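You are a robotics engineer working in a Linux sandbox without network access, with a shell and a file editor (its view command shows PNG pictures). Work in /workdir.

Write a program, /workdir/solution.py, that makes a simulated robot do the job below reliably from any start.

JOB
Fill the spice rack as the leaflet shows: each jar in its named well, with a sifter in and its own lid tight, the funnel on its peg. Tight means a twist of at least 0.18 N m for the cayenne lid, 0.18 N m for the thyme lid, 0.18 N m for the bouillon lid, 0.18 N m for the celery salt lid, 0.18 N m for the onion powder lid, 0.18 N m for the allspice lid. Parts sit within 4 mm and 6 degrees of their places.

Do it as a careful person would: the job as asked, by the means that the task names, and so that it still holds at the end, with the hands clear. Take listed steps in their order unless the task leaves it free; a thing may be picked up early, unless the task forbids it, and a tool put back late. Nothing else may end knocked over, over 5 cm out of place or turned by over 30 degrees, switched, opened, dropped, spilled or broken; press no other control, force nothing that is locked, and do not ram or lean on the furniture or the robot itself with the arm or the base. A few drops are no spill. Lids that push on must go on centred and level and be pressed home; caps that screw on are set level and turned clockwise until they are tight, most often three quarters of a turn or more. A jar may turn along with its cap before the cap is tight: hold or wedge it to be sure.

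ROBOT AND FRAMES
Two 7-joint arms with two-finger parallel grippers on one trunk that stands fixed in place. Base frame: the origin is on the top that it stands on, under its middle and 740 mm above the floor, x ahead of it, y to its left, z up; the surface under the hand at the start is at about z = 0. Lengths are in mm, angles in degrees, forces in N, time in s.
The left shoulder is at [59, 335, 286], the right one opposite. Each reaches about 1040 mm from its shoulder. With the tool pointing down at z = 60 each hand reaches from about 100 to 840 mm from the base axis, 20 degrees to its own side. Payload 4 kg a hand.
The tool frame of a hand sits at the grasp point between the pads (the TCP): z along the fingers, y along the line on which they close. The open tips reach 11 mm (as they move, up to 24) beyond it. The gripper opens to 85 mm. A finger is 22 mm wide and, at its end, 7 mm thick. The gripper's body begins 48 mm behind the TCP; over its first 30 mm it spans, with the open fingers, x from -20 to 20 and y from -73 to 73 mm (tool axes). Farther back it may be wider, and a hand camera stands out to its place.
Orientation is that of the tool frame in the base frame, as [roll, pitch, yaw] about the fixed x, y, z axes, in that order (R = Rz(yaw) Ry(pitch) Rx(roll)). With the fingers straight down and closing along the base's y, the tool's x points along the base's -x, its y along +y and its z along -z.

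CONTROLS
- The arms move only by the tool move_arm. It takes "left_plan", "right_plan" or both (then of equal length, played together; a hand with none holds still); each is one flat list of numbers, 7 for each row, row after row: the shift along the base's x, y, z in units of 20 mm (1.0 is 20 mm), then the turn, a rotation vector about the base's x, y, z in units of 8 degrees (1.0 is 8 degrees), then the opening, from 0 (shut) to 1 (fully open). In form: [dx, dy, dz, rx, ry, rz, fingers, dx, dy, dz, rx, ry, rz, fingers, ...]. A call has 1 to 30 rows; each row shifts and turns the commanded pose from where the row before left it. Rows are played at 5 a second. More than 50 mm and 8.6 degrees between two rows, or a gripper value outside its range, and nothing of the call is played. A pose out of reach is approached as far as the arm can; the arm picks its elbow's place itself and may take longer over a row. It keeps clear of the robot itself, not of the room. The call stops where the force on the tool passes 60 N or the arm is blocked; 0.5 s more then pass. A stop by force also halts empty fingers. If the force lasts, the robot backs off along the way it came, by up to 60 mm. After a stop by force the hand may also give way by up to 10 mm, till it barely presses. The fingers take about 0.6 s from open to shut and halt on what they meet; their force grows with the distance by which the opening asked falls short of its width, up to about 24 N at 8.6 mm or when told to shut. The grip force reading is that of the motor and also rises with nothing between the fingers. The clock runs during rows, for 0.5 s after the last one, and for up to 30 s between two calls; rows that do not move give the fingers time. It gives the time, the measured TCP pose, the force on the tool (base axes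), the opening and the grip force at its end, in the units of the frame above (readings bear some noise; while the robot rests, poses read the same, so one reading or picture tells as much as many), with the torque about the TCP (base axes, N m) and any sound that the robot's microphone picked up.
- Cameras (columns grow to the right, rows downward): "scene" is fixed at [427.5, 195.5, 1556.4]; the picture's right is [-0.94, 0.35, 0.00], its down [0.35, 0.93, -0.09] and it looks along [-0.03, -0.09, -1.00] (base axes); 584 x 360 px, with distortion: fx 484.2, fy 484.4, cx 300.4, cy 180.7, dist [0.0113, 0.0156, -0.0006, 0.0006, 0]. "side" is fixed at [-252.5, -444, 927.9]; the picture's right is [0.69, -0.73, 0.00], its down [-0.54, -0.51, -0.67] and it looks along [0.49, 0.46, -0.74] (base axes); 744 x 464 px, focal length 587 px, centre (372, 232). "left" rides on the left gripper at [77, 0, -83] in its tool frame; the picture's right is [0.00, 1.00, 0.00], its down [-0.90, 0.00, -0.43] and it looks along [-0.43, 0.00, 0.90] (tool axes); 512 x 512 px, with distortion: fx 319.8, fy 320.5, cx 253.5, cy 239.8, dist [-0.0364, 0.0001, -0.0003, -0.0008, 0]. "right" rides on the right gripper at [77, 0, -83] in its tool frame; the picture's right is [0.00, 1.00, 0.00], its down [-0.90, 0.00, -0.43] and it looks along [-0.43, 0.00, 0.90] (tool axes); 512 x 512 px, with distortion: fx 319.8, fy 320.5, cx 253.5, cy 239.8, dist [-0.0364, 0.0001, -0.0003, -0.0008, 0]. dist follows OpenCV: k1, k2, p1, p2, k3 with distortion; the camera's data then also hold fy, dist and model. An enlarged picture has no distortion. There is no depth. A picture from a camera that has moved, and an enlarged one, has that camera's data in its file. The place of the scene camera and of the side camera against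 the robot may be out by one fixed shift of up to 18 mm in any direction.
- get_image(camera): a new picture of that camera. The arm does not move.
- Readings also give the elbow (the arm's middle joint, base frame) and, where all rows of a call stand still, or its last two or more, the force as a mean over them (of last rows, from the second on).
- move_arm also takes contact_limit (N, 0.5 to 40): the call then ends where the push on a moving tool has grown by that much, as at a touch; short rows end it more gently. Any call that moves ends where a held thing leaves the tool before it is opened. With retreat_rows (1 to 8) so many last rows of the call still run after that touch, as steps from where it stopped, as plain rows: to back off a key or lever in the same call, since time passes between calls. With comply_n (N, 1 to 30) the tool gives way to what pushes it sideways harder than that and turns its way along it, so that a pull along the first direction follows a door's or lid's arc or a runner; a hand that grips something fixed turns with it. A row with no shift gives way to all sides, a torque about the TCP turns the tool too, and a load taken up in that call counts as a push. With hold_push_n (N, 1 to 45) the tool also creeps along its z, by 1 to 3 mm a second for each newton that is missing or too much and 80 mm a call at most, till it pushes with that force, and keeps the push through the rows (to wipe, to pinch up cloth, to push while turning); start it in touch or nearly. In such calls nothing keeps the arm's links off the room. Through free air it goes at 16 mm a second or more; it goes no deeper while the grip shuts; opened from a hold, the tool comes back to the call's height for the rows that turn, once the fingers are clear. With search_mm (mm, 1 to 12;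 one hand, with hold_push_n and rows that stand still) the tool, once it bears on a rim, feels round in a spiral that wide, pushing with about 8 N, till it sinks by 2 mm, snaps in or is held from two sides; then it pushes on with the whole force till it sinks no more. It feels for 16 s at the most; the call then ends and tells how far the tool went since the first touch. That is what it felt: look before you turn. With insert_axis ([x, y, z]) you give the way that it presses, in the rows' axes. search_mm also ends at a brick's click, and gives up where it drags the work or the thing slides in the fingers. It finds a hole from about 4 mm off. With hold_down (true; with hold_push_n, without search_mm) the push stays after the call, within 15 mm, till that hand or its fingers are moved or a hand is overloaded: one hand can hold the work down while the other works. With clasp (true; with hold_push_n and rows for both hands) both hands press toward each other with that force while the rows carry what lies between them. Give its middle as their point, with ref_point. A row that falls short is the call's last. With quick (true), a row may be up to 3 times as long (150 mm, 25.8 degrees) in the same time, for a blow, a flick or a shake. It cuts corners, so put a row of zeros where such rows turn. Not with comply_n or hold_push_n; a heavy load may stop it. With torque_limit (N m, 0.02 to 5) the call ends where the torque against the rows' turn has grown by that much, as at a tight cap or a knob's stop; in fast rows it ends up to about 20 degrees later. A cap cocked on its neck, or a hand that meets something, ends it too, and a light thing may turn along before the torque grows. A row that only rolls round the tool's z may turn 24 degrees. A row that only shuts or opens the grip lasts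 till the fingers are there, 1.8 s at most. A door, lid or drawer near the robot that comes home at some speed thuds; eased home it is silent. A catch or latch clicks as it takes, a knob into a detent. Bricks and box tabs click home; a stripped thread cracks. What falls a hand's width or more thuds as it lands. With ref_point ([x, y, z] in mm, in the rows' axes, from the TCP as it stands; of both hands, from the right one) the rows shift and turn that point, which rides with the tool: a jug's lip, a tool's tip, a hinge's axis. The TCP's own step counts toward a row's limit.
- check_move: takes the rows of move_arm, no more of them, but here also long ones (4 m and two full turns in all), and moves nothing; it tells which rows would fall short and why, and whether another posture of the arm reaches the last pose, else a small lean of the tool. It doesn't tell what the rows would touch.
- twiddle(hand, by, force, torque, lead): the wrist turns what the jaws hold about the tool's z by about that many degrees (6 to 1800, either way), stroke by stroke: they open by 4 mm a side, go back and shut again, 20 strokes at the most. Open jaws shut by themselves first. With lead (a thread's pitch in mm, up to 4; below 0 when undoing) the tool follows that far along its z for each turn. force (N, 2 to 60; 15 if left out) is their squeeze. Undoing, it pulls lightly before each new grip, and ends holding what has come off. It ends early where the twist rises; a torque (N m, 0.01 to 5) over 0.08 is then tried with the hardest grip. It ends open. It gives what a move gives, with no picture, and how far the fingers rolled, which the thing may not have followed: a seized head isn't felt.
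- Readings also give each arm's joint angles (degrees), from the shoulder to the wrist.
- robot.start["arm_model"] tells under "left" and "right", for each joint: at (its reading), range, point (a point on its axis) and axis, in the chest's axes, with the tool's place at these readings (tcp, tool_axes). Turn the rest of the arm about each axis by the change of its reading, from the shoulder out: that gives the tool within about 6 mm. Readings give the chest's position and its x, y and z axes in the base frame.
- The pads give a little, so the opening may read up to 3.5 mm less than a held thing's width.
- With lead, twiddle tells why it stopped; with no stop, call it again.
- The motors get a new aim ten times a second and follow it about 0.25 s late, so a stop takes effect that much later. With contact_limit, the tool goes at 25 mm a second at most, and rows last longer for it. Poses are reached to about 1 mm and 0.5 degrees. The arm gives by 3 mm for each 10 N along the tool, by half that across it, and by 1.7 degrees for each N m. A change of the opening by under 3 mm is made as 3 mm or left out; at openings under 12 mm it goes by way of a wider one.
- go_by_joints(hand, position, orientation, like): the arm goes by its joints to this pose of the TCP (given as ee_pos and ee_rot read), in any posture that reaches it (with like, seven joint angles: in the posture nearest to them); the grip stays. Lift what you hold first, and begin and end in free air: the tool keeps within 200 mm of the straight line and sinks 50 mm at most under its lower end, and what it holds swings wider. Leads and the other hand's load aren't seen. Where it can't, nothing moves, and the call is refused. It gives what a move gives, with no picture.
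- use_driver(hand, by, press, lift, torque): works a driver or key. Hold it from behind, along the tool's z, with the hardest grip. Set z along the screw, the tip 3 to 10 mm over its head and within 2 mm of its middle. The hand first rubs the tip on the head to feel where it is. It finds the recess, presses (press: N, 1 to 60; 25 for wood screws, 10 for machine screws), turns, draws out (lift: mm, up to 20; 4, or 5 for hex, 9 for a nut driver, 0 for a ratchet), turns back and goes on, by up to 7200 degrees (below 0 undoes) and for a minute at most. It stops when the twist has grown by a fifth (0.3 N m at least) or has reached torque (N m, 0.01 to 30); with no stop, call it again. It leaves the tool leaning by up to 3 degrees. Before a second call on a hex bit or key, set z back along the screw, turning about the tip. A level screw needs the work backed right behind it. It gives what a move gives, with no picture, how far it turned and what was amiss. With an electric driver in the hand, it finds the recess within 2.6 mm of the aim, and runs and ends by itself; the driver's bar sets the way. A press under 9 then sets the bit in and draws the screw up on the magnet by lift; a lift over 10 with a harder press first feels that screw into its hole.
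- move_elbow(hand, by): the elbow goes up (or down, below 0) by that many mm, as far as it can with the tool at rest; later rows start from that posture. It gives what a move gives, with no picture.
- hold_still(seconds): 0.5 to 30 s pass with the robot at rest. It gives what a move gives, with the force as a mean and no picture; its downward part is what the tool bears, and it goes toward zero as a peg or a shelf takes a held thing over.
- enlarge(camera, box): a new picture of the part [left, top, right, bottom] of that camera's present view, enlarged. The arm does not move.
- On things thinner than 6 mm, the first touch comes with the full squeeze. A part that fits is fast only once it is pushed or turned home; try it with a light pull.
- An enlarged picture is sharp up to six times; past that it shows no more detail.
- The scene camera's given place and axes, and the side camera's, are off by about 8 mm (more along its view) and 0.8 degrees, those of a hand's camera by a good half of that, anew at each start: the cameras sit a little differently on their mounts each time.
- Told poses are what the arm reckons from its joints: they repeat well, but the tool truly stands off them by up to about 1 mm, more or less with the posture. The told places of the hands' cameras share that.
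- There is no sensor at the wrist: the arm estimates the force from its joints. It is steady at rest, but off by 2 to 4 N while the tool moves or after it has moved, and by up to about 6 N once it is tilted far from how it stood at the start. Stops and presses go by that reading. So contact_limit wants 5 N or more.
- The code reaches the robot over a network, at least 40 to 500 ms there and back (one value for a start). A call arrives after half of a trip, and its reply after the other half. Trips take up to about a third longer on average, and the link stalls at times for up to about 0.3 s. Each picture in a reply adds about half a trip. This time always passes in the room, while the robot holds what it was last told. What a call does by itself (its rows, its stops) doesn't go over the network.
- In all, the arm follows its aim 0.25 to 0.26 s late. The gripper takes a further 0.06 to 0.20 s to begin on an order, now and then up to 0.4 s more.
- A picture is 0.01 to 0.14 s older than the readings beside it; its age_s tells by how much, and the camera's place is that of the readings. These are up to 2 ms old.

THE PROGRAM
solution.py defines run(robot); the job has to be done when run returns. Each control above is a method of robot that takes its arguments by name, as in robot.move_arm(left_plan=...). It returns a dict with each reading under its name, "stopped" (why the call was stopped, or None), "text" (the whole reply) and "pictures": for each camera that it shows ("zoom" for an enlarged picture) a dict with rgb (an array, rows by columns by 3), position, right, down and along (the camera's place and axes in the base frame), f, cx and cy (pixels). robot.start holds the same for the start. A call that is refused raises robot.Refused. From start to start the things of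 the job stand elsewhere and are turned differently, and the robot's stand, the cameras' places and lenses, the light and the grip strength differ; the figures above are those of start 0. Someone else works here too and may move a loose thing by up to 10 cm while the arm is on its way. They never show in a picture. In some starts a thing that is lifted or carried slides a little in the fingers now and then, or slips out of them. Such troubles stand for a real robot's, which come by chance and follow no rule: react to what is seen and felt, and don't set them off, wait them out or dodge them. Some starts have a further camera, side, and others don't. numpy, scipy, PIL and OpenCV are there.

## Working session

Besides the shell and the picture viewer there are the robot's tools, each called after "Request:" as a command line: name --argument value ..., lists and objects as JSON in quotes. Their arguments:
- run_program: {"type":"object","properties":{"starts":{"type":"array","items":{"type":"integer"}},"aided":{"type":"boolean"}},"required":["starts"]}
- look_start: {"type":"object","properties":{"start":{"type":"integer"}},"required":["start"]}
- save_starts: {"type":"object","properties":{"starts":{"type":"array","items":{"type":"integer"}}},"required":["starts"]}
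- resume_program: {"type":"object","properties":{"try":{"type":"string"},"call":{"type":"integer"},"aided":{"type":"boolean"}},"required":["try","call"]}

Start 0 reads:
t: 0.0
left_ee_pos: [406.7, 214.0, 358.0]
left_ee_rot: [180.0, 0.0, -180.0]
left_ft_force: [0.0, 0.0, 0.0]
left_moment: [0.0, 0.0, 0.0]
left_grip_width: 85.1
left_grip_force: 0.0
left_joint angles: [-10.2, 9.6, -34.1, 88.4, 5.4, 83.7, 155.8]
left_elbow: [124.0, 348.1, 700.8]
right_ee_pos: [363.9, -96.4, 354.2]
right_ee_rot: [-180.0, 0.1, -179.9]
right_ft_force: [0.0, 0.0, 0.0]
right_moment: [0.0, 0.0, 0.0]
right_grip_width: 85.1
right_grip_force: 0.1
right_joint angles: [21.4, 10.7, -19.8, 86.6, 3.7, 83.2, 138.8]
right_elbow: [132.9, -308.0, 700.1]
chest position: [-0.1, 0.0, 285.8]
chest axes: [[1.0, 0.0, 0.0], [0.0, 1.0, 0.0], [0.0, 0.0, 1.0]]
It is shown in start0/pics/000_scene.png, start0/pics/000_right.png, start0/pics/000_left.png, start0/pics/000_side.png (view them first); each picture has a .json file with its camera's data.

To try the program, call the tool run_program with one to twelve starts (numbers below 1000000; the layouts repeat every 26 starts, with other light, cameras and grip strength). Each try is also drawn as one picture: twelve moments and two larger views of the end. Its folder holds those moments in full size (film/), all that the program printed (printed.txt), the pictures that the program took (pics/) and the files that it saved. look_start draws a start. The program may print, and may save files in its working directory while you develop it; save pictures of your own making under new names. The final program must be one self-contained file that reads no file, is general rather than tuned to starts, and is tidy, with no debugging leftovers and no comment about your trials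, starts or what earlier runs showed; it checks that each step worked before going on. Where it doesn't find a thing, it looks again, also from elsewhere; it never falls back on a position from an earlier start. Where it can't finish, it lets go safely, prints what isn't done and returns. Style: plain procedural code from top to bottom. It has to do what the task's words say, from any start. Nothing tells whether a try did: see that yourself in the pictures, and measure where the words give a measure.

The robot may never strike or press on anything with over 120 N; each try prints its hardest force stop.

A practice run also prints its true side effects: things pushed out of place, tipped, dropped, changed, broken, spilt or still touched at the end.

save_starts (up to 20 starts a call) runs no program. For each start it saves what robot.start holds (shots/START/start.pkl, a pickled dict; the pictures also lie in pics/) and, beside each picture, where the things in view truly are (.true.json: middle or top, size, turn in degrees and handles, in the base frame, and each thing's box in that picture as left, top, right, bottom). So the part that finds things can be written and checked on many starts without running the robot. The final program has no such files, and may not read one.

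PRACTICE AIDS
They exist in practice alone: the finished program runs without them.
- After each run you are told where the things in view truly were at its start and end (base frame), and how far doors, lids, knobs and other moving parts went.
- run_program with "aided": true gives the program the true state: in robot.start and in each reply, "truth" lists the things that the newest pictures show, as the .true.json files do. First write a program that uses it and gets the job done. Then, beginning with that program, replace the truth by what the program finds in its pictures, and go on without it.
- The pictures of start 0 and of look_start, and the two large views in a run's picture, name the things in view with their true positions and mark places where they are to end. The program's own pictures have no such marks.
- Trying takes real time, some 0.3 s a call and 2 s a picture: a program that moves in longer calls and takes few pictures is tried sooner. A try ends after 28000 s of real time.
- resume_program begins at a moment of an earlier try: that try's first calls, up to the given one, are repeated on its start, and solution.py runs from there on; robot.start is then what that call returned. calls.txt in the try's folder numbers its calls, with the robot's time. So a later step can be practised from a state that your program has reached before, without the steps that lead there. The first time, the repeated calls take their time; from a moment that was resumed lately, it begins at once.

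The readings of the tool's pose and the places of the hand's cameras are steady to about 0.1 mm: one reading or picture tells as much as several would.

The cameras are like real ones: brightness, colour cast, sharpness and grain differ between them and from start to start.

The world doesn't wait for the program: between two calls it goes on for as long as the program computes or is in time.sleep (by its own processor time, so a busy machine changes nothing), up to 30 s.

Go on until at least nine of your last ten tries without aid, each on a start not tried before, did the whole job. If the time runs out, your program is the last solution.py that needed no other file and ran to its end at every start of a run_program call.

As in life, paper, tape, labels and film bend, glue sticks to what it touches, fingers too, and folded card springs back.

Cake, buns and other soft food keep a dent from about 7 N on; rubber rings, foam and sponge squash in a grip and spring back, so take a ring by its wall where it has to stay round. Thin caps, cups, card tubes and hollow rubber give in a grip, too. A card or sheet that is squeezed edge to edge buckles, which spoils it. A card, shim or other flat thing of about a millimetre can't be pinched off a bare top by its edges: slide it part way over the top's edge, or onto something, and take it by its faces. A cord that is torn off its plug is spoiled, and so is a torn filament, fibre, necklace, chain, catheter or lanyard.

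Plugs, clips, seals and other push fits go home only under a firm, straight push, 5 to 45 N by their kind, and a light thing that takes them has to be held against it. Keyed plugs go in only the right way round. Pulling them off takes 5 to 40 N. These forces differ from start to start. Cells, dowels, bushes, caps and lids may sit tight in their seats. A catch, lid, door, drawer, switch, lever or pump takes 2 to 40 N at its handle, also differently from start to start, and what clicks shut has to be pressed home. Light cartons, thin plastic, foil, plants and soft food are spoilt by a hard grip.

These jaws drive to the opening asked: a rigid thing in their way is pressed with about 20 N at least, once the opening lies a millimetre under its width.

```bash
cd /workdir; ls -laR . | head -60; nproc; free -g; python3 -c "import cv2, numpy, scipy; print(cv2.__version__, numpy.__version__, scipy.__version__)"; python3 --version; pip list 2>/dev/null
```

```text
.:
total 16
drwxr-xr-x  4 agent agent 4096 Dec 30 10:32 .
drwxr-xr-x 22 root  root  4096 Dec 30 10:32 ..
drwxr-xr-x  2 agent agent 4096 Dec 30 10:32 pics
drwxr-xr-x  3 agent agent 4096 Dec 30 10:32 start0

./pics:
total 8
drwxr-xr-x 2 agent agent 4096 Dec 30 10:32 .
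drwxr-xr-x 4 agent agent 4096 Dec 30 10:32 ..

./start0:
total 12
drwxr-xr-x 3 agent agent 4096 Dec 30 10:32 .
drwxr-xr-x 4 agent agent 4096 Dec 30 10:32 ..
drwxr-xr-x 2 agent agent 4096 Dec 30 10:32 pics

./start0/pics:
total 1596
drwxr-xr-x 2 agent agent   4096 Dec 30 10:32 .
drwxr-xr-x 3 agent agent   4096 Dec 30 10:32 ..
-rw-r--r-- 1 agent agent    273 Jan  1  1970 000_left.json
-rw-r--r-- 1 agent agent 366766 Jan  1  1970 000_left.png
-rw-r--r-- 1 agent agent    271 Jan  1  1970 000_right.json
-rw-r--r-- 1 agent agent 338989 Jan  1  1970 000_right.png
-rw-r--r-- 1 agent agent    274 Jan  1  1970 000_scene.json
-rw-r--r-- 1 agent agent 299633 Jan  1  1970 000_scene.png
-rw-r--r-- 1 agent agent    194 Jan  1  1970 000_side.json
-rw-r--r-- 1 agent agent 594389 Jan  1  1970 000_side.png
2
               total        used        free      shared  buff/cache   available
Mem:               3           0           3           0           0           3
Swap:              0           0           0
4.12.0 2.3.5 1.16.1
Python 3.13.15
```

View /workdir/start0/pics/000_scene.png

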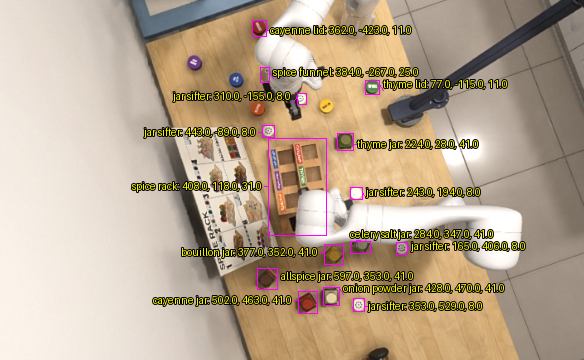

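View /workdir/start0/pics/000_side.png

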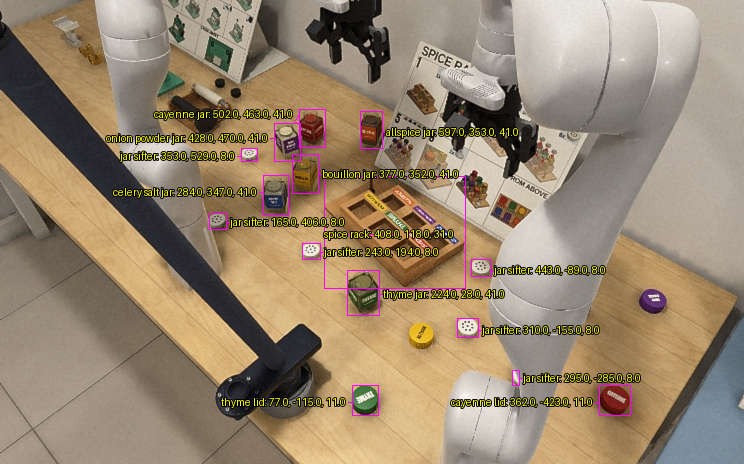

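View /workdir/start0/pics/000_left.png

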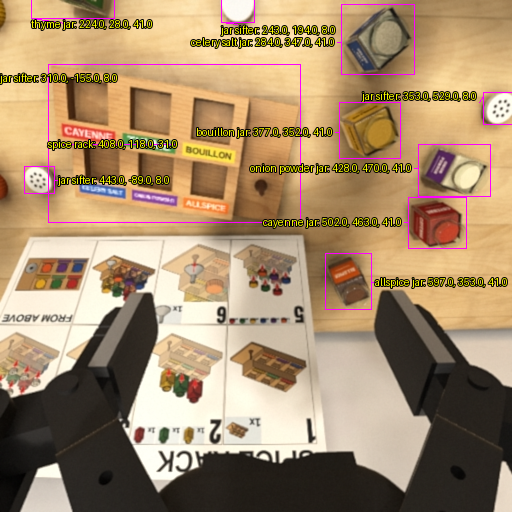

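View /workdir/start0/pics/000_right.png

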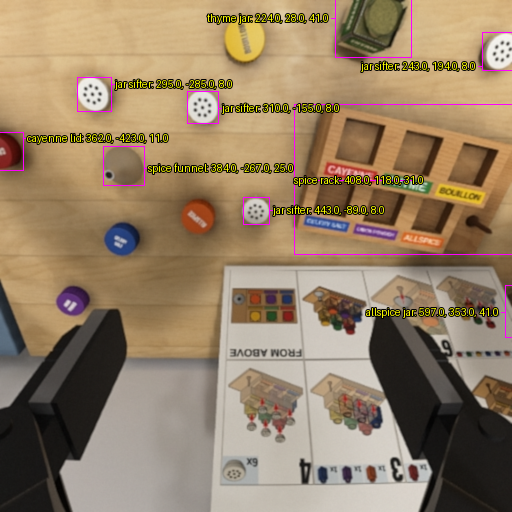

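Request:
save_starts --starts '[0,1,2,3,4,5,6,7,8,9,10,11,12]'

```text
shots/0: start.pkl, pics/000_scene.true.json, pics/000_right.true.json, pics/000_left.true.json, pics/000_side.true.json
shots/1: start.pkl, pics/000_scene.true.json, pics/000_right.true.json, pics/000_left.true.json, pics/000_side.true.json
shots/2: start.pkl, pics/000_scene.true.json, pics/000_right.true.json, pics/000_left.true.json, pics/000_side.true.json
shots/3: start.pkl, pics/000_scene.true.json, pics/000_right.true.json, pics/000_left.true.json, pics/000_side.true.json
shots/4: start.pkl, pics/000_scene.true.json, pics/000_right.true.json, pics/000_left.true.json, pics/000_side.true.json
shots/5: start.pkl, pics/000_scene.true.json, pics/000_right.true.json, pics/000_left.true.json, pics/000_side.true.json
shots/6: start.pkl, pics/000_scene.true.json, pics/000_right.true.json, pics/000_left.true.json, pics/000_side.true.json
shots/7: start.pkl, pics/000_scene.true.json, pics/000_right.true.json, pics/000_left.true.json, pics/000_side.true.json
shots/8: start.pkl, pics/000_scene.true.json, pics/000_right.true.json, pics/000_left.true.json, pics/000_side.true.json
shots/9: start.pkl, pics/000_scene.true.json, pics/000_right.true.json, pics/000_left.true.json, pics/000_side.true.json
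shots/10: start.pkl, pics/000_scene.true.json, pics/000_right.true.json, pics/000_left.true.json, pics/000_side.true.json
shots/11: start.pkl, pics/000_scene.true.json, pics/000_right.true.json, pics/000_left.true.json, pics/000_side.true.json
shots/12: start.pkl, pics/000_scene.true.json, pics/000_right.true.json, pics/000_left.true.json, pics/000_side.true.json
```

```bash
cd /workdir; cat start0/pics/*.json; ls -R shots | head -40
```

```text
{"position": [329.6, 213.5, 441.8], "right": [-0.001, 1.0, -0.0007], "down": [0.9035, 0.0012, 0.4286], "along": [0.4286, -0.0002, -0.9035], "f": 319.8, "cx": 253.5, "cy": 239.8, "fy": 320.5, "dist": [-0.0364, 0.0001, -0.0003, -0.0008, 0], "model": "radial", "age_s": 0.031}{"position": [287.1, -96.7, 436.3], "right": [-0.0023, 1.0, 0.0003], "down": [0.9032, 0.0019, 0.4294], "along": [0.4294, 0.0013, -0.9032], "f": 319.8, "cx": 253.5, "cy": 239.8, "fy": 320.5, "dist": [-0.0364, 0.0001, -0.0003, -0.0008, 0], "model": "radial", "age_s": 0.04}{"position": [427.5, 195.5, 1556.4], "right": [-0.9375, 0.3479, 0.0], "down": [0.3464, 0.9337, -0.0908], "along": [-0.0316, -0.0851, -0.9959], "f": 484.2, "cx": 300.4, "cy": 180.7, "fy": 484.4, "dist": [0.0113, 0.0156, -0.0006, 0.0006, 0], "model": "radial", "age_s": 0.051}{"position": [-252.5, -444.0, 927.9], "right": [0.6852, -0.7284, 0.0], "down": [-0.5407, -0.5086, -0.67], "along": [0.488, 0.4591, -0.7423], "f": 586.7, "cx": 372.0, "cy": 232.0, "age_s": 0.061}shots:
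0
1
10
11
12
2
3
4
5
6
7
8
9

shots/0:
pics
start.pkl

shots/0/pics:
000_left.json
000_left.png
000_left.true.json
000_right.json
000_right.png
000_right.true.json
000_scene.json
000_scene.png
000_scene.true.json
000_side.json
000_side.png
000_side.true.json

shots/1:
pics
start.pkl

shots/1/pics:
000_left.json
000_left.png
```

Request:
save_starts --starts '[13,14,15,16,17,18,19,20,21,22,23,24,25]'

```text
shots/13: start.pkl, pics/000_scene.true.json, pics/000_right.true.json, pics/000_left.true.json, pics/000_side.true.json
shots/14: start.pkl, pics/000_scene.true.json, pics/000_right.true.json, pics/000_left.true.json, pics/000_side.true.json
shots/15: start.pkl, pics/000_scene.true.json, pics/000_right.true.json, pics/000_left.true.json, pics/000_side.true.json
shots/16: start.pkl, pics/000_scene.true.json, pics/000_right.true.json, pics/000_left.true.json, pics/000_side.true.json
shots/17: start.pkl, pics/000_scene.true.json, pics/000_right.true.json, pics/000_left.true.json, pics/000_side.true.json
shots/18: start.pkl, pics/000_scene.true.json, pics/000_right.true.json, pics/000_left.true.json, pics/000_side.true.json
shots/19: start.pkl, pics/000_scene.true.json, pics/000_right.true.json, pics/000_left.true.json, pics/000_side.true.json
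shots/20: start.pkl, pics/000_scene.true.json, pics/000_right.true.json, pics/000_left.true.json, pics/000_side.true.json
shots/21: start.pkl, pics/000_scene.true.json, pics/000_right.true.json, pics/000_left.true.json, pics/000_side.true.json
shots/22: start.pkl, pics/000_scene.true.json, pics/000_right.true.json, pics/000_left.true.json, pics/000_side.true.json
shots/23: start.pkl, pics/000_scene.true.json, pics/000_right.true.json, pics/000_left.true.json, pics/000_side.true.json
shots/24: start.pkl, pics/000_scene.true.json, pics/000_right.true.json, pics/000_left.true.json, pics/000_side.true.json
shots/25: start.pkl, pics/000_scene.true.json, pics/000_right.true.json, pics/000_left.true.json, pics/000_side.true.json
```

```bash
cd /workdir; cat shots/0/pics/000_side.true.json | head -c 6000; echo; python3 -c "
import pickle
s=pickle.load(open('shots/0/start.pkl','rb'))
for k,v in s.items():
    if k=='pictures':
        for c,p in v.items(): print(c,{a:(b.shape if hasattr(b,'shape') else b) for a,b in p.items()})
    else: print(k,repr(v)[:3000])
"
```

```text
{"time_s": 0.0, "things": [{"name": "spice rack", "centre": [408.0, 118.0, 31.0], "size": [280.0, 160.0, 62.0], "yaw": 80.0, "tilt": 0, "foot_top_z": [0.0, 62.0], "box": [324, 176, 465, 288]}, {"name": "cayenne jar", "centre": [502.0, 463.0, 41.0], "size": [44.0, 44.0, 82.0], "yaw": 101.0, "tilt": 0, "foot_top_z": [0.0, 82.0], "box": [299, 109, 325, 147]}, {"name": "jar sifter", "centre": [353.0, 529.0, 8.0], "size": [37.0, 37.0, 15.0], "yaw": 73.0, "tilt": 0, "foot_top_z": [0.0, 15.0], "box": [241, 148, 257, 161]}, {"name": "thyme jar", "centre": [224.0, 28.0, 41.0], "size": [44.0, 44.0, 82.0], "yaw": 74.0, "tilt": 0, "foot_top_z": [0.0, 82.0], "box": [347, 270, 379, 315]}, {"name": "jar sifter", "centre":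 [165.0, 406.0, 8.0], "size": [37.0, 37.0, 15.0], "yaw": 81.0, "tilt": 0, "foot_top_z": [0.0, 15.0], "box": [209, 213, 226, 229]}, {"name": "bouillon jar", "centre": [377.0, 352.0, 41.0], "size": [44.0, 44.0, 82.0], "yaw": -62.0, "tilt": 0, "foot_top_z": [0.0, 82.0], "box": [292, 154, 318, 193]}, {"name": "jar sifter", "centre": [243.0, 194.0, 8.0], "size": [37.0, 37.0, 15.0], "yaw": 107.0, "tilt": 0, "foot_top_z": [0.0, 15.0], "box": [302, 243, 320, 259]}, {"name": "celery salt jar", "centre": [284.0, 347.0, 41.0], "size": [44.0, 44.0, 82.0], "yaw": -139.0, "tilt": 0, "foot_top_z": [0.0, 82.0], "box": [263, 175, 288, 215]}, {"name": "jar sifter", "centre": [443.0, -89.0, 8.0], "size": [37.0, 37.0, 15.0], "yaw": -127.0, "tilt": 0, "foot_top_z": [0.0, 15.0], "box": [471, 259, 490, 276]}, {"name": "onion powder jar", "centre": [428.0, 470.0, 41.0], "size": [44.0, 44.0, 82.0], "yaw": -16.0, "tilt": 0, "foot_top_z": [0.0, 82.0], "box": [274, 123, 300, 161]}, {"name": "jar sifter", "centre": [310.0, -155.0, 8.0], "size": [37.0, 37.0, 15.0], "yaw": -162.0, "tilt": 0, "foot_top_z": [0.0, 15.0], "box": [457, 318, 478, 337]}, {"name": "allspice jar", "centre": [597.0, 353.0, 41.0], "size": [44.0, 44.0, 82.0], "yaw": 26.0, "tilt": 0, "foot_top_z": [0.0, 82.0], "box": [360, 111, 382, 148]}, {"name": "jar sifter", "centre": [295.0, -285.0, 8.0], "size": [37.0, 37.0, 15.0], "yaw": -177.0, "tilt": 0, "foot_top_z": [0.0, 15.0], "box": [512, 370, 519, 385]}, {"name": "spice funnel", "centre": [384.0, -267.0, 25.0], "size": [53.0, 53.0, 50.0], "yaw": 142.0, "tilt": 0, "foot_top_z": [0.0, 50.0]}, {"name": "cayenne lid", "centre": [362.0, -423.0, 11.0], "size": [45.0, 45.0, 21.0], "yaw": -83.0, "tilt": 0, "foot_top_z": [0.0, 21.0], "box": [599, 385, 630, 415]}, {"name": "thyme lid", "centre":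 [77.0, -115.0, 11.0], "size": [45.0, 45.0, 21.0], "yaw": 160.0, "tilt": 0, "foot_top_z": [0.0, 21.0], "box": [352, 385, 378, 415]}]}
stopped None
text 't: 0.0\nleft_ee_pos: [406.7, 214.0, 358.0]\nleft_ee_rot: [180.0, 0.0, -180.0]\nleft_ft_force: [0.0, 0.0, 0.0]\nleft_moment: [0.0, 0.0, 0.0]\nleft_grip_width: 85.1\nleft_grip_force: 0.0\nleft_joint angles: [-10.2, 9.6, -34.1, 88.4, 5.4, 83.7, 155.8]\nleft_elbow: [124.0, 348.1, 700.8]\nright_ee_pos: [363.9, -96.4, 354.2]\nright_ee_rot: [-180.0, 0.1, -179.9]\nright_ft_force: [0.0, 0.0, 0.0]\nright_moment: [0.0, 0.0, 0.0]\nright_grip_width: 85.1\nright_grip_force: 0.1\nright_joint angles: [21.4, 10.7, -19.8, 86.6, 3.7, 83.2, 138.8]\nright_elbow: [132.9, -308.0, 700.1]\nchest position: [-0.1, 0.0, 285.8]\nchest axes: [[1.0, 0.0, 0.0], [0.0, 1.0, 0.0], [0.0, 0.0, 1.0]]'
t 0.0
left_ee_pos [406.7, 214.0, 358.0]
left_ee_rot [180.0, 0.0, -180.0]
left_ft_force [0.0, 0.0, 0.0]
left_moment [0.0, 0.0, 0.0]
left_grip_width 85.1
left_grip_force 0.0
left_joint angles [-10.2, 9.6, -34.1, 88.4, 5.4, 83.7, 155.8]
left_elbow [124.0, 348.1, 700.8]
right_ee_pos [363.9, -96.4, 354.2]
right_ee_rot [-180.0, 0.1, -179.9]
right_ft_force [0.0, 0.0, 0.0]
right_moment [0.0, 0.0, 0.0]
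right_grip_width 85.1
right_grip_force 0.1
right_joint angles [21.4, 10.7, -19.8, 86.6, 3.7, 83.2, 138.8]
right_elbow [132.9, -308.0, 700.1]
chest position [-0.1, 0.0, 285.8]
chest axes [[1.0, 0.0, 0.0], [0.0, 1.0, 0.0], [0.0, 0.0, 1.0]]
scene {'position': (3,), 'right': (3,), 'down': (3,), 'along': (3,), 'f': 484.2, 'cx': 300.4, 'cy': 180.7, 'fy': 484.4, 'dist': (5,), 'model': 'radial', 'age_s': 0.051, 'rgb': (360, 584, 3)}
right {'position': (3,), 'right': (3,), 'down': (3,), 'along': (3,), 'f': 319.8, 'cx': 253.5, 'cy': 239.8, 'fy': 320.5, 'dist': (5,), 'model': 'radial', 'age_s': 0.04, 'rgb': (512, 512, 3)}
left {'position': (3,), 'right': (3,), 'down': (3,), 'along': (3,), 'f': 319.8, 'cx': 253.5, 'cy': 239.8, 'fy': 320.5, 'dist': (5,), 'model': 'radial', 'age_s': 0.031, 'rgb': (512, 512, 3)}
side {'position': (3,), 'right': (3,), 'down': (3,), 'along': (3,), 'f': 586.7, 'cx': 372.0, 'cy': 232.0, 'age_s': 0.061, 'rgb': (464, 744, 3)}
arm_model {'left': {'at': [-10.19, 9.58, -34.13, 88.38, 5.38, 83.67, 155.84], 'range': [[-175.0, 175.0], [-126.0, 126.0], [-175.0, 175.0], [2.0, 145.0], [-175.0, 175.0], [-117.0, 117.0], [-175.0, 175.0]], 'point': [[60.0, 330.0, -128.3], [59.0, 335.3, 0.0], [92.4, 347.8, 207.5], [124.3, 348.1, 415.5], [310.8, 257.5, 393.2], [406.8, 214.3, 381.6], [406.8, 214.1, 214.1]], 'axis': [[0.0, 0.0, -1.0], [-0.177, 0.9842, 0.0], [0.1639, 0.0295, 0.986], [0.398, 0.9126, -0.0934], [0.9069, -0.4068, -0.1098], [0.4092, 0.9124, -0.0001], [0.0004, -0.0003, -1.0]], 'slides': [False, False, False, False, False, False, False], 'tcp': [406.9, 214.0, 72.1], 'tool_axes': [[-1.0, 0.0, -0.0004], [0.0, 1.0, -0.0003], [0.0004, -0.0003, -1.0]]}, 'right': {'at': [21.37, 10.72, -19.79, 86.59, 3.66, 83.25, 138.83], 'range': [[-175.0, 175.0], [-126.0, 126.0], [-175.0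, 175.0], [2.0, 145.0], [-175.0, 175.0], [-117.0, 117.0], [-175.0, 175.0]], 'point': [[60.0, -330.0, -128.3], [62.0, -335.0, 0.0], [100.7, -326.7, 206.7], [133.0, -307.6, 413.9], [284.4, -166.3, 390.0], [363.4, -96.8, 377.7], [363.5, -96.5, 210.2]], 'axis': [[0.0, 0.0, 1.0], [-0.3644, 0.9313, 0.0], [-0.1732, -0.0678, -0.9826], [-0.6526, 0.7551, 0.063], [-0.7466, -0.655, 0.1163], [-0.6595, 0.7517, -0.0004], [-0.0012, -0.0006, 1.0]], 'slides': [False, False, False, False, False, False, False], 'tcp': [363.7, -96.4, 68.2], 'tool_axes': [[-1.0, -0.0017, -0.0012], [-0.0017, 1.0, 0.0006], [0.0012, 0.0006, -1.0]]}}
```

```bash
cd /workdir; mkdir -p dev v; cat > dev/truth.py <<'E'
import json,glob,pickle,numpy as np
def truth(s):
    out=[]
    for f in sorted(glob.glob(f'/workdir/shots/{s}/pics/*.true.json')):
        for t in json.load(open(f))['things']:
            if not any(t['name']==o['name'] and t['centre']==o['centre'] for o in out): out.append(t)
    return out
def start(s): return pickle.load(open(f'/workdir/shots/{s}/start.pkl','rb'))
E
cd dev; python3 -c "
from truth import *
for s in range(26):
    T=truth(s); st=start(s)
    print('==',s,len(T),list(st['pictures']),st['left_ee_pos'],st['right_ee_pos'],st['chest position'])
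    if s<6:
      for t in sorted(T,key=lambda t:t['name']): print('  ',t['name'],t['centre'],t['size'],t['yaw'],t['tilt'],t['foot_top_z'],[k for k in t if k not in ('name','centre','size','yaw','tilt','foot_top_z','box')])
    else:
      for t in T:
        if 'rack' in t['name'] or 'funnel' in t['name'] : print('  ',t['name'],t['centre'],t['size'],t['yaw'],t['tilt'],t['foot_top_z'])
"
```

```text
== 0 16 ['scene', 'right', 'left', 'side'] [406.7, 214.0, 358.0] [363.9, -96.4, 354.2] [-0.1, 0.0, 285.8]
   allspice jar [597.0, 353.0, 41.0] [44.0, 44.0, 82.0] 26.0 0 [0.0, 82.0] []
   bouillon jar [377.0, 352.0, 41.0] [44.0, 44.0, 82.0] -62.0 0 [0.0, 82.0] []
   cayenne jar [502.0, 463.0, 41.0] [44.0, 44.0, 82.0] 101.0 0 [0.0, 82.0] []
   cayenne lid [362.0, -423.0, 11.0] [45.0, 45.0, 21.0] -83.0 0 [0.0, 21.0] []
   celery salt jar [284.0, 347.0, 41.0] [44.0, 44.0, 82.0] -139.0 0 [0.0, 82.0] []
   jar sifter [353.0, 529.0, 8.0] [37.0, 37.0, 15.0] 73.0 0 [0.0, 15.0] []
   jar sifter [165.0, 406.0, 8.0] [37.0, 37.0, 15.0] 81.0 0 [0.0, 15.0] []
   jar sifter [243.0, 194.0, 8.0] [37.0, 37.0, 15.0] 107.0 0 [0.0, 15.0] []
   jar sifter [443.0, -89.0, 8.0] [37.0, 37.0, 15.0] -127.0 0 [0.0, 15.0] []
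   jar sifter [310.0, -155.0, 8.0] [37.0, 37.0, 15.0] -162.0 0 [0.0, 15.0] []
   jar sifter [295.0, -285.0, 8.0] [37.0, 37.0, 15.0] -177.0 0 [0.0, 15.0] []
   onion powder jar [428.0, 470.0, 41.0] [44.0, 44.0, 82.0] -16.0 0 [0.0, 82.0] []
   spice funnel [384.0, -267.0, 25.0] [53.0, 53.0, 50.0] 142.0 0 [0.0, 50.0] []
   spice rack [408.0, 118.0, 31.0] [280.0, 160.0, 62.0] 80.0 0 [0.0, 62.0] []
   thyme jar [224.0, 28.0, 41.0] [44.0, 44.0, 82.0] 74.0 0 [0.0, 82.0] []
   thyme lid [77.0, -115.0, 11.0] [45.0, 45.0, 21.0] 160.0 0 [0.0, 21.0] []
== 1 16 ['scene', 'right', 'left', 'side'] [417.6, 192.1, 329.1] [438.0, -140.1, 339.9] [0.2, -0.0, 285.7]
   allspice jar [248.0, 198.0, 41.0] [44.0, 44.0, 82.0] 174.0 0 [0.0, 82.0] []
   bouillon jar [329.0, 381.0, 41.0] [44.0, 44.0, 82.0] -120.0 0 [0.0, 82.0] []
   cayenne jar [185.0, 301.0, 41.0] [44.0, 44.0, 82.0] 57.0 0 [0.0, 82.0] []
   cayenne lid [545.0, -356.0, 11.0] [45.0, 45.0, 21.0] 113.0 0 [0.0, 21.0] []
   celery salt jar [215.0, 405.0, 41.0] [44.0, 44.0, 82.0] -25.0 0 [0.0, 82.0] []
   jar sifter [358.0, 554.0, 8.0] [37.0, 37.0, 15.0] -95.0 0 [0.0, 15.0] []
   jar sifter [498.0, 199.0, 8.0] [37.0, 37.0, 15.0] -3.0 0 [0.0, 15.0] []
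   jar sifter [105.0, 458.0, 8.0] [37.0, 37.0, 15.0] -51.0 0 [0.0, 15.0] []
   jar sifter [399.0, -269.0, 8.0] [37.0, 37.0, 15.0] 7.0 0 [0.0, 15.0] []
   jar sifter [158.0, 153.0, 8.0] [37.0, 37.0, 15.0] 23.0 0 [0.0, 15.0] []
   jar sifter [195.0, -224.0, 8.0] [37.0, 37.0, 15.0] -18.0 0 [0.0, 15.0] []
   onion powder jar [447.0, 352.0, 41.0] [44.0, 44.0, 82.0] 89.0 0 [0.0, 82.0] []
   spice funnel [237.0, 57.0, 25.0] [53.0, 53.0, 50.0] 36.0 0 [0.0, 50.0] []
   spice rack [380.0, 99.0, 31.0] [280.0, 160.0, 62.0] -89.0 0 [0.0, 62.0] []
   thyme jar [611.0, 372.0, 41.0] [44.0, 44.0, 82.0] 39.0 0 [0.0, 82.0] []
   thyme lid [419.0, -94.0, 11.0] [45.0, 45.0, 21.0] 98.0 0 [0.0, 21.0] []
== 2 16 ['scene', 'right', 'left', 'side'] [432.7, 155.6, 309.5] [433.4, -152.8, 276.0] [-0.2, 0.1, 285.8]
   allspice jar [246.0, 466.0, 41.0] [44.0, 44.0, 82.0] -13.0 0 [0.0, 82.0] []
   bouillon jar [386.0, 454.0, 41.0] [44.0, 44.0, 82.0] 68.0 0 [0.0, 82.0] []
   cayenne jar [510.0, 312.0, 41.0] [44.0, 44.0, 82.0] 65.0 0 [0.0, 82.0] []
   cayenne lid [445.0, -262.0, 11.0] [45.0, 45.0, 21.0] 21.0 0 [0.0, 21.0] []
   celery salt jar [176.0, 359.0, 41.0] [44.0, 44.0, 82.0] 111.0 0 [0.0, 82.0] []
   jar sifter [271.0, 403.0, 8.0] [37.0, 37.0, 15.0] 170.0 0 [0.0, 15.0] []
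   jar sifter [83.0, 184.0, 8.0] [37.0, 37.0, 15.0] 29.0 0 [0.0, 15.0] []
   jar sifter [216.0, 232.0, 8.0] [37.0, 37.0, 15.0] 157.0 0 [0.0, 15.0] []
   jar sifter [166.0, 80.0, 8.0] [37.0, 37.0, 15.0] 162.0 0 [0.0, 15.0] []
   jar sifter [182.0, -90.0, 8.0] [37.0, 37.0, 15.0] -159.0 0 [0.0, 15.0] []
   jar sifter [325.0, -97.0, 8.0] [37.0, 37.0, 15.0] 79.0 0 [0.0, 15.0] []
   onion powder jar [400.0, 353.0, 41.0] [44.0, 44.0, 82.0] 17.0 0 [0.0, 82.0] []
   spice funnel [194.0, -253.0, 25.0] [53.0, 53.0, 50.0] 114.0 0 [0.0, 50.0] []
   spice rack [385.0, 99.0, 31.0] [280.0, 160.0, 62.0] -73.0 0 [0.0, 62.0] []
   thyme jar [311.0, 336.0, 41.0] [44.0, 44.0, 82.0] -107.0 0 [0.0, 82.0] []
   thyme lid [358.0, -413.0, 11.0] [45.0, 45.0, 21.0] -83.0 0 [0.0, 21.0] []
== 3 16 ['scene', 'right', 'left', 'side'] [460.0, -7.7, 363.8] [390.1, -563.2, 331.7] [-0.1, 0.0, 285.8]
   allspice jar [424.0, 305.0, 41.0] [44.0, 44.0, 82.0] -70.0 0 [0.0, 82.0] []
   bouillon jar [130.0, -23.0, 41.0] [44.0, 44.0, 82.0] 51.0 0 [0.0, 82.0] []
   cayenne jar [458.0, 62.0, 41.0] [44.0, 44.0, 82.0] 12.0 0 [0.0, 82.0] []
   cayenne lid [499.0, -373.0, 11.0] [45.0, 45.0, 21.0] -54.0 0 [0.0, 21.0] []
   celery salt jar [309.0, 64.0, 41.0] [44.0, 44.0, 82.0] -36.0 0 [0.0, 82.0] []
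   jar sifter [213.0, -9.0, 8.0] [37.0, 37.0, 15.0] -135.0 0 [0.0, 15.0] []
   jar sifter [298.0, 264.0, 8.0] [37.0, 37.0, 15.0] 106.0 0 [0.0, 15.0] []
   jar sifter [258.0, -91.0, 8.0] [37.0, 37.0, 15.0] -96.0 0 [0.0, 15.0] []
   jar sifter [337.0, -374.0, 8.0] [37.0, 37.0, 15.0] 174.0 0 [0.0, 15.0] []
   jar sifter [355.0, -481.0, 8.0] [37.0, 37.0, 15.0] -55.0 0 [0.0, 15.0] []
   jar sifter [546.0, -524.0, 8.0] [37.0, 37.0, 15.0] 69.0 0 [0.0, 15.0] []
   onion powder jar [109.0, 95.0, 41.0] [44.0, 44.0, 82.0] -169.0 0 [0.0, 82.0] []
   spice funnel [261.0, -312.0, 25.0] [53.0, 53.0, 50.0] -176.0 0 [0.0, 50.0] []
   spice rack [416.0, -165.0, 31.0] [280.0, 160.0, 62.0] -95.0 0 [0.0, 62.0] []
   thyme jar [413.0, 130.0, 41.0] [44.0, 44.0, 82.0] 90.0 0 [0.0, 82.0] []
   thyme lid [256.0, -421.0, 11.0] [45.0, 45.0, 21.0] -99.0 0 [0.0, 21.0] []
== 4 16 ['scene', 'right', 'left', 'side'] [360.3, 286.5, 363.0] [361.0, -106.0, 359.5] [0.2, 0.2, 285.7]
   allspice jar [194.0, 321.0, 41.0] [44.0, 44.0, 82.0] 146.0 0 [0.0, 82.0] []
   bouillon jar [163.0, 430.0, 41.0] [44.0, 44.0, 82.0] -106.0 0 [0.0, 82.0] []
   cayenne jar [402.0, 156.0, 41.0] [44.0, 44.0, 82.0] 108.0 0 [0.0, 82.0] []
   cayenne lid [119.0, -212.0, 11.0] [45.0, 45.0, 21.0] 139.0 0 [0.0, 21.0] []
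   celery salt jar [204.0, 209.0, 41.0] [44.0, 44.0, 82.0] -47.0 0 [0.0, 82.0] []
   jar sifter [282.0, 258.0, 8.0] [37.0, 37.0, 15.0] 119.0 0 [0.0, 15.0] []
   jar sifter [529.0, 403.0, 8.0] [37.0, 37.0, 15.0] -141.0 0 [0.0, 15.0] []
   jar sifter [6.0, 133.0, 8.0] [37.0, 37.0, 15.0] -103.0 0 [0.0, 15.0] []
   jar sifter [73.0, 67.0, 8.0] [37.0, 37.0, 15.0] 144.0 0 [0.0, 15.0] []
   jar sifter [300.0, -183.0, 8.0] [37.0, 37.0, 15.0] -96.0 0 [0.0, 15.0] []
   jar sifter [28.0, -206.0, 8.0] [37.0, 37.0, 15.0] 18.0 0 [0.0, 15.0] []
   onion powder jar [315.0, 338.0, 41.0] [44.0, 44.0, 82.0] 114.0 0 [0.0, 82.0] []
   spice funnel [89.0, 171.0, 25.0] [53.0, 53.0, 50.0] -86.0 0 [0.0, 50.0] []
   spice rack [273.0, 15.0, 31.0] [280.0, 160.0, 62.0] -90.0 0 [0.0, 62.0] []
   thyme jar [457.0, 262.0, 41.0] [44.0, 44.0, 82.0] -4.0 0 [0.0, 82.0] []
   thyme lid [392.0, -195.0, 11.0] [45.0, 45.0, 21.0] 170.0 0 [0.0, 21.0] []
== 5 16 ['scene', 'right', 'left', 'side'] [445.1, 114.4, 268.8] [499.3, -213.7, 258.8] [0.1, 0.1, 285.8]
   allspice jar [91.0, 131.0, 41.0] [44.0, 44.0, 82.0] -5.0 0 [0.0, 82.0] []
   bouillon jar [373.0, 224.0, 41.0] [44.0, 44.0, 82.0] -43.0 0 [0.0, 82.0] []
   cayenne jar [548.0, 321.0, 41.0] [44.0, 44.0, 82.0] 170.0 0 [0.0, 82.0] []
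   cayenne lid [446.0, -324.0, 11.0] [45.0, 45.0, 21.0] 76.0 0 [0.0, 21.0] []
   celery salt jar [211.0, 336.0, 41.0] [44.0, 44.0, 82.0] 69.0 0 [0.0, 82.0] []
   jar sifter [292.0, 372.0, 8.0] [37.0, 37.0, 15.0] -116.0 0 [0.0, 15.0] []
   jar sifter [443.0, 235.0, 8.0] [37.0, 37.0, 15.0] 166.0 0 [0.0, 15.0] []
   jar sifter [182.0, 160.0, 8.0] [37.0, 37.0, 15.0] 130.0 0 [0.0, 15.0] []
   jar sifter [394.0, -201.0, 8.0] [37.0, 37.0, 15.0] -47.0 0 [0.0, 15.0] []
   jar sifter [186.0, 56.0, 8.0] [37.0, 37.0, 15.0] -121.0 0 [0.0, 15.0] []
   jar sifter [282.0, -262.0, 8.0] [37.0, 37.0, 15.0] 105.0 0 [0.0, 15.0] []
   onion powder jar [238.0, 235.0, 41.0] [44.0, 44.0, 82.0] -77.0 0 [0.0, 82.0] []
   spice funnel [135.0, -40.0, 25.0] [53.0, 53.0, 50.0] 4.0 0 [0.0, 50.0] []
   spice rack [381.0, 5.0, 31.0] [280.0, 160.0, 62.0] -92.0 0 [0.0, 62.0] []
   thyme jar [304.0, 477.0, 41.0] [44.0, 44.0, 82.0] -106.0 0 [0.0, 82.0] []
   thyme lid [212.0, -119.0, 11.0] [45.0, 45.0, 21.0] 124.0 0 [0.0, 21.0] []
== 6 16 ['scene', 'right', 'left', 'side'] [459.8, -17.9, 363.7] [386.3, -599.0, 302.8] [0.3, -0.0, 285.7]
   spice rack [397.0, -345.0, 31.0] [280.0, 160.0, 62.0] -96.0 0 [0.0, 62.0]
   spice funnel [213.0, -498.0, 25.0] [53.0, 53.0, 50.0] -67.0 0 [0.0, 50.0]
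== 7 16 ['scene', 'right', 'left', 'side'] [478.1, 405.4, 314.9] [374.2, -43.7, 335.5] [0.1, -0.1, 285.8]
   spice rack [383.0, 118.0, 31.0] [280.0, 160.0, 62.0] -93.0 0 [0.0, 62.0]
   spice funnel [135.0, 172.0, 25.0] [53.0, 53.0, 50.0] 55.0 0 [0.0, 50.0]
== 8 16 ['scene', 'right', 'left', 'side'] [453.6, 76.3, 330.9] [434.3, -327.9, 320.8] [-0.1, -0.1, 285.8]
   spice rack [413.0, 64.0, 31.0] [280.0, 160.0, 62.0] -84.0 0 [0.0, 62.0]
   spice funnel [89.0, 86.0, 25.0] [53.0, 53.0, 50.0] 38.0 0 [0.0, 50.0]
== 9 16 ['scene', 'right', 'left', 'side'] [418.0, 347.2, 335.9] [453.3, -79.0, 329.3] [0.1, 0.0, 285.9]
   spice rack [342.0, 156.0, 31.0] [280.0, 160.0, 62.0] -92.0 0 [0.0, 62.0]
   spice funnel [356.0, 377.0, 25.0] [53.0, 53.0, 50.0] 14.0 0 [0.0, 50.0]
== 10 16 ['scene', 'right', 'left', 'side'] [443.2, 123.4, 295.8] [472.7, -268.1, 315.8] [0.1, 0.0, 285.8]
   spice rack [411.0, 52.0, 31.0] [280.0, 160.0, 62.0] -82.0 0 [0.0, 62.0]
   spice funnel [265.0, -89.0, 25.0] [53.0, 53.0, 50.0] -75.0 0 [0.0, 50.0]
== 11 16 ['scene', 'right', 'left', 'side'] [457.0, -50.0, 363.3] [486.5, -588.9, 283.5] [0.1, 0.1, 285.8]
   spice rack [413.0, -143.0, 31.0] [280.0, 160.0, 62.0] -85.0 0 [0.0, 62.0]
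   spice funnel [349.0, -341.0, 25.0] [53.0, 53.0, 50.0] -102.0 0 [0.0, 50.0]
== 12 16 ['scene', 'right', 'left', 'side'] [459.9, -8.8, 364.6] [507.9, -497.8, 280.8] [0.2, -0.1, 285.8]
   spice rack [380.0, -29.0, 31.0] [280.0, 160.0, 62.0] 77.0 0 [0.0, 62.0]
   spice funnel [136.0, -188.0, 25.0] [53.0, 53.0, 50.0] 20.0 0 [0.0, 50.0]
== 13 16 ['scene', 'right', 'left', 'side'] [457.6, -45.6, 364.6] [426.1, -515.3, 281.0] [-0.1, -0.1, 285.8]
   spice rack [394.0, -343.0, 31.0] [280.0, 160.0, 62.0] 95.0 0 [0.0, 62.0]
   spice funnel [362.0, -590.0, 25.0] [53.0, 53.0, 50.0] -142.0 0 [0.0, 50.0]
== 14 16 ['scene', 'right', 'left', 'side'] [368.1, 76.6, 340.5] [458.7, -292.0, 337.3] [0.0, -0.0, 285.8]
   spice rack [413.0, 58.0, 31.0] [280.0, 160.0, 62.0] -81.0 0 [0.0, 62.0]
   spice funnel [168.0, 20.0, 25.0] [53.0, 53.0, 50.0] -83.0 0 [0.0, 50.0]
== 15 16 ['scene', 'right', 'left', 'side'] [454.7, 69.9, 364.0] [463.7, -283.3, 262.6] [0.0, 0.2, 285.7]
   spice rack [418.0, 64.0, 31.0] [280.0, 160.0, 62.0] -93.0 0 [0.0, 62.0]
   spice funnel [93.0, -164.0, 25.0] [53.0, 53.0, 50.0] -127.0 0 [0.0, 50.0]
== 16 16 ['scene', 'right', 'left', 'side'] [440.4, 132.5, 261.5] [483.4, -384.2, 264.1] [-0.0, -0.1, 285.6]
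   spice rack [394.0, 82.0, 31.0] [280.0, 160.0, 62.0] -105.0 0 [0.0, 62.0]
   spice funnel [333.0, -162.0, 25.0] [53.0, 53.0, 50.0] 146.0 0 [0.0, 50.0]
== 17 16 ['scene', 'right', 'left', 'side'] [497.6, 218.9, 275.6] [518.0, -283.7, 275.2] [0.1, 0.1, 285.7]
   spice rack [397.0, 74.0, 31.0] [280.0, 160.0, 62.0] -81.0 0 [0.0, 62.0]
   spice funnel [134.0, 76.0, 25.0] [53.0, 53.0, 50.0] -33.0 0 [0.0, 50.0]
== 18 16 ['scene', 'right', 'left', 'side'] [479.6, 409.7, 341.2] [375.6, -15.4, 258.7] [0.1, -0.1, 286.1]
   spice rack [394.0, 166.0, 31.0] [280.0, 160.0, 62.0] -82.0 0 [0.0, 62.0]
   spice funnel [199.0, -110.0, 25.0] [53.0, 53.0, 50.0] 91.0 0 [0.0, 50.0]
== 19 16 ['scene', 'right', 'left', 'side'] [455.9, 55.5, 363.6] [467.8, -276.9, 354.4] [0.0, 0.1, 285.8]
   spice rack [399.0, 79.0, 31.0] [280.0, 160.0, 62.0] -82.0 0 [0.0, 62.0]
   spice funnel [94.0, -208.0, 25.0] [53.0, 53.0, 50.0] 58.0 0 [0.0, 50.0]
== 20 16 ['scene', 'right', 'left', 'side'] [463.2, 284.5, 261.1] [374.4, -33.2, 335.0] [0.2, 0.0, 285.7]
   spice rack [333.0, 37.0, 31.0] [280.0, 160.0, 62.0] -130.0 0 [0.0, 62.0]
   spice funnel [-122.0, -28.0, 25.0] [53.0, 53.0, 50.0] 104.0 0 [0.0, 50.0]
== 21 16 ['scene', 'right', 'left', 'side'] [537.6, 82.3, 352.6] [405.4, -362.6, 302.6] [0.1, 0.0, 285.9]
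   spice rack [421.0, 4.0, 31.0] [280.0, 160.0, 62.0] -87.0 0 [0.0, 62.0]
   spice funnel [228.0, -375.0, 25.0] [53.0, 53.0, 50.0] -165.0 0 [0.0, 50.0]
== 22 16 ['scene', 'right', 'left', 'side'] [438.6, 137.1, 317.1] [482.0, -251.4, 260.4] [-0.1, 0.0, 285.9]
   spice rack [359.0, -19.0, 31.0] [280.0, 160.0, 62.0] -82.0 0 [0.0, 62.0]
   spice funnel [163.0, -134.0, 25.0] [53.0, 53.0, 50.0] -122.0 0 [0.0, 50.0]
== 23 16 ['scene', 'right', 'left', 'side'] [404.9, 217.0, 273.4] [428.1, -165.9, 302.7] [-0.1, -0.0, 285.8]
   spice rack [373.0, 78.0, 31.0] [280.0, 160.0, 62.0] 97.0 0 [0.0, 62.0]
   spice funnel [173.0, -4.0, 25.0] [53.0, 53.0, 50.0] -106.0 0 [0.0, 50.0]
== 24 16 ['scene', 'right', 'left', 'side'] [429.9, 163.7, 288.0] [486.6, -240.0, 295.4] [0.1, 0.0, 285.8]
   spice rack [422.0, 172.0, 31.0] [280.0, 160.0, 62.0] -85.0 0 [0.0, 62.0]
   spice funnel [269.0, 82.0, 25.0] [53.0, 53.0, 50.0] -84.0 0 [0.0, 50.0]
== 25 16 ['scene', 'right', 'left', 'side'] [457.0, 41.5, 363.7] [538.1, -421.1, 261.6] [0.1, 0.3, 285.9]
   spice rack [369.0, -55.0, 31.0] [280.0, 160.0, 62.0] -84.0 0 [0.0, 62.0]
   spice funnel [208.0, 83.0, 25.0] [53.0, 53.0, 50.0] -162.0 0 [0.0, 50.0]
```

```bash
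cd /workdir; python3 -c "
import cv2,numpy as np
ims=[cv2.imread(f'shots/{s}/pics/000_scene.png') for s in range(26)]
print([i.shape for i in ims])
for k in range(3):
    sub=[cv2.resize(i,(584,360)) for i in ims[k*9:k*9+9]]
    while len(sub)<9: sub.append(sub[0]*0)
    cv2.imwrite(f'v/scenes{k}.png',np.vstack([np.hstack(sub[r*3:r*3+3]) for r in range(3)]))
"
```

```text
[(360, 584, 3), (360, 584, 3), (360, 584, 3), (360, 584, 3), (360, 584, 3), (360, 584, 3), (360, 584, 3), (360, 584, 3), (360, 584, 3), (360, 584, 3), (360, 584, 3), (360, 584, 3), (360, 584, 3), (360, 584, 3), (360, 584, 3), (360, 584, 3), (360, 584, 3), (360, 584, 3), (360, 584, 3), (360, 584, 3), (360, 584, 3), (360, 584, 3), (360, 584, 3), (360, 584, 3), (360, 584, 3), (360, 584, 3)]
```

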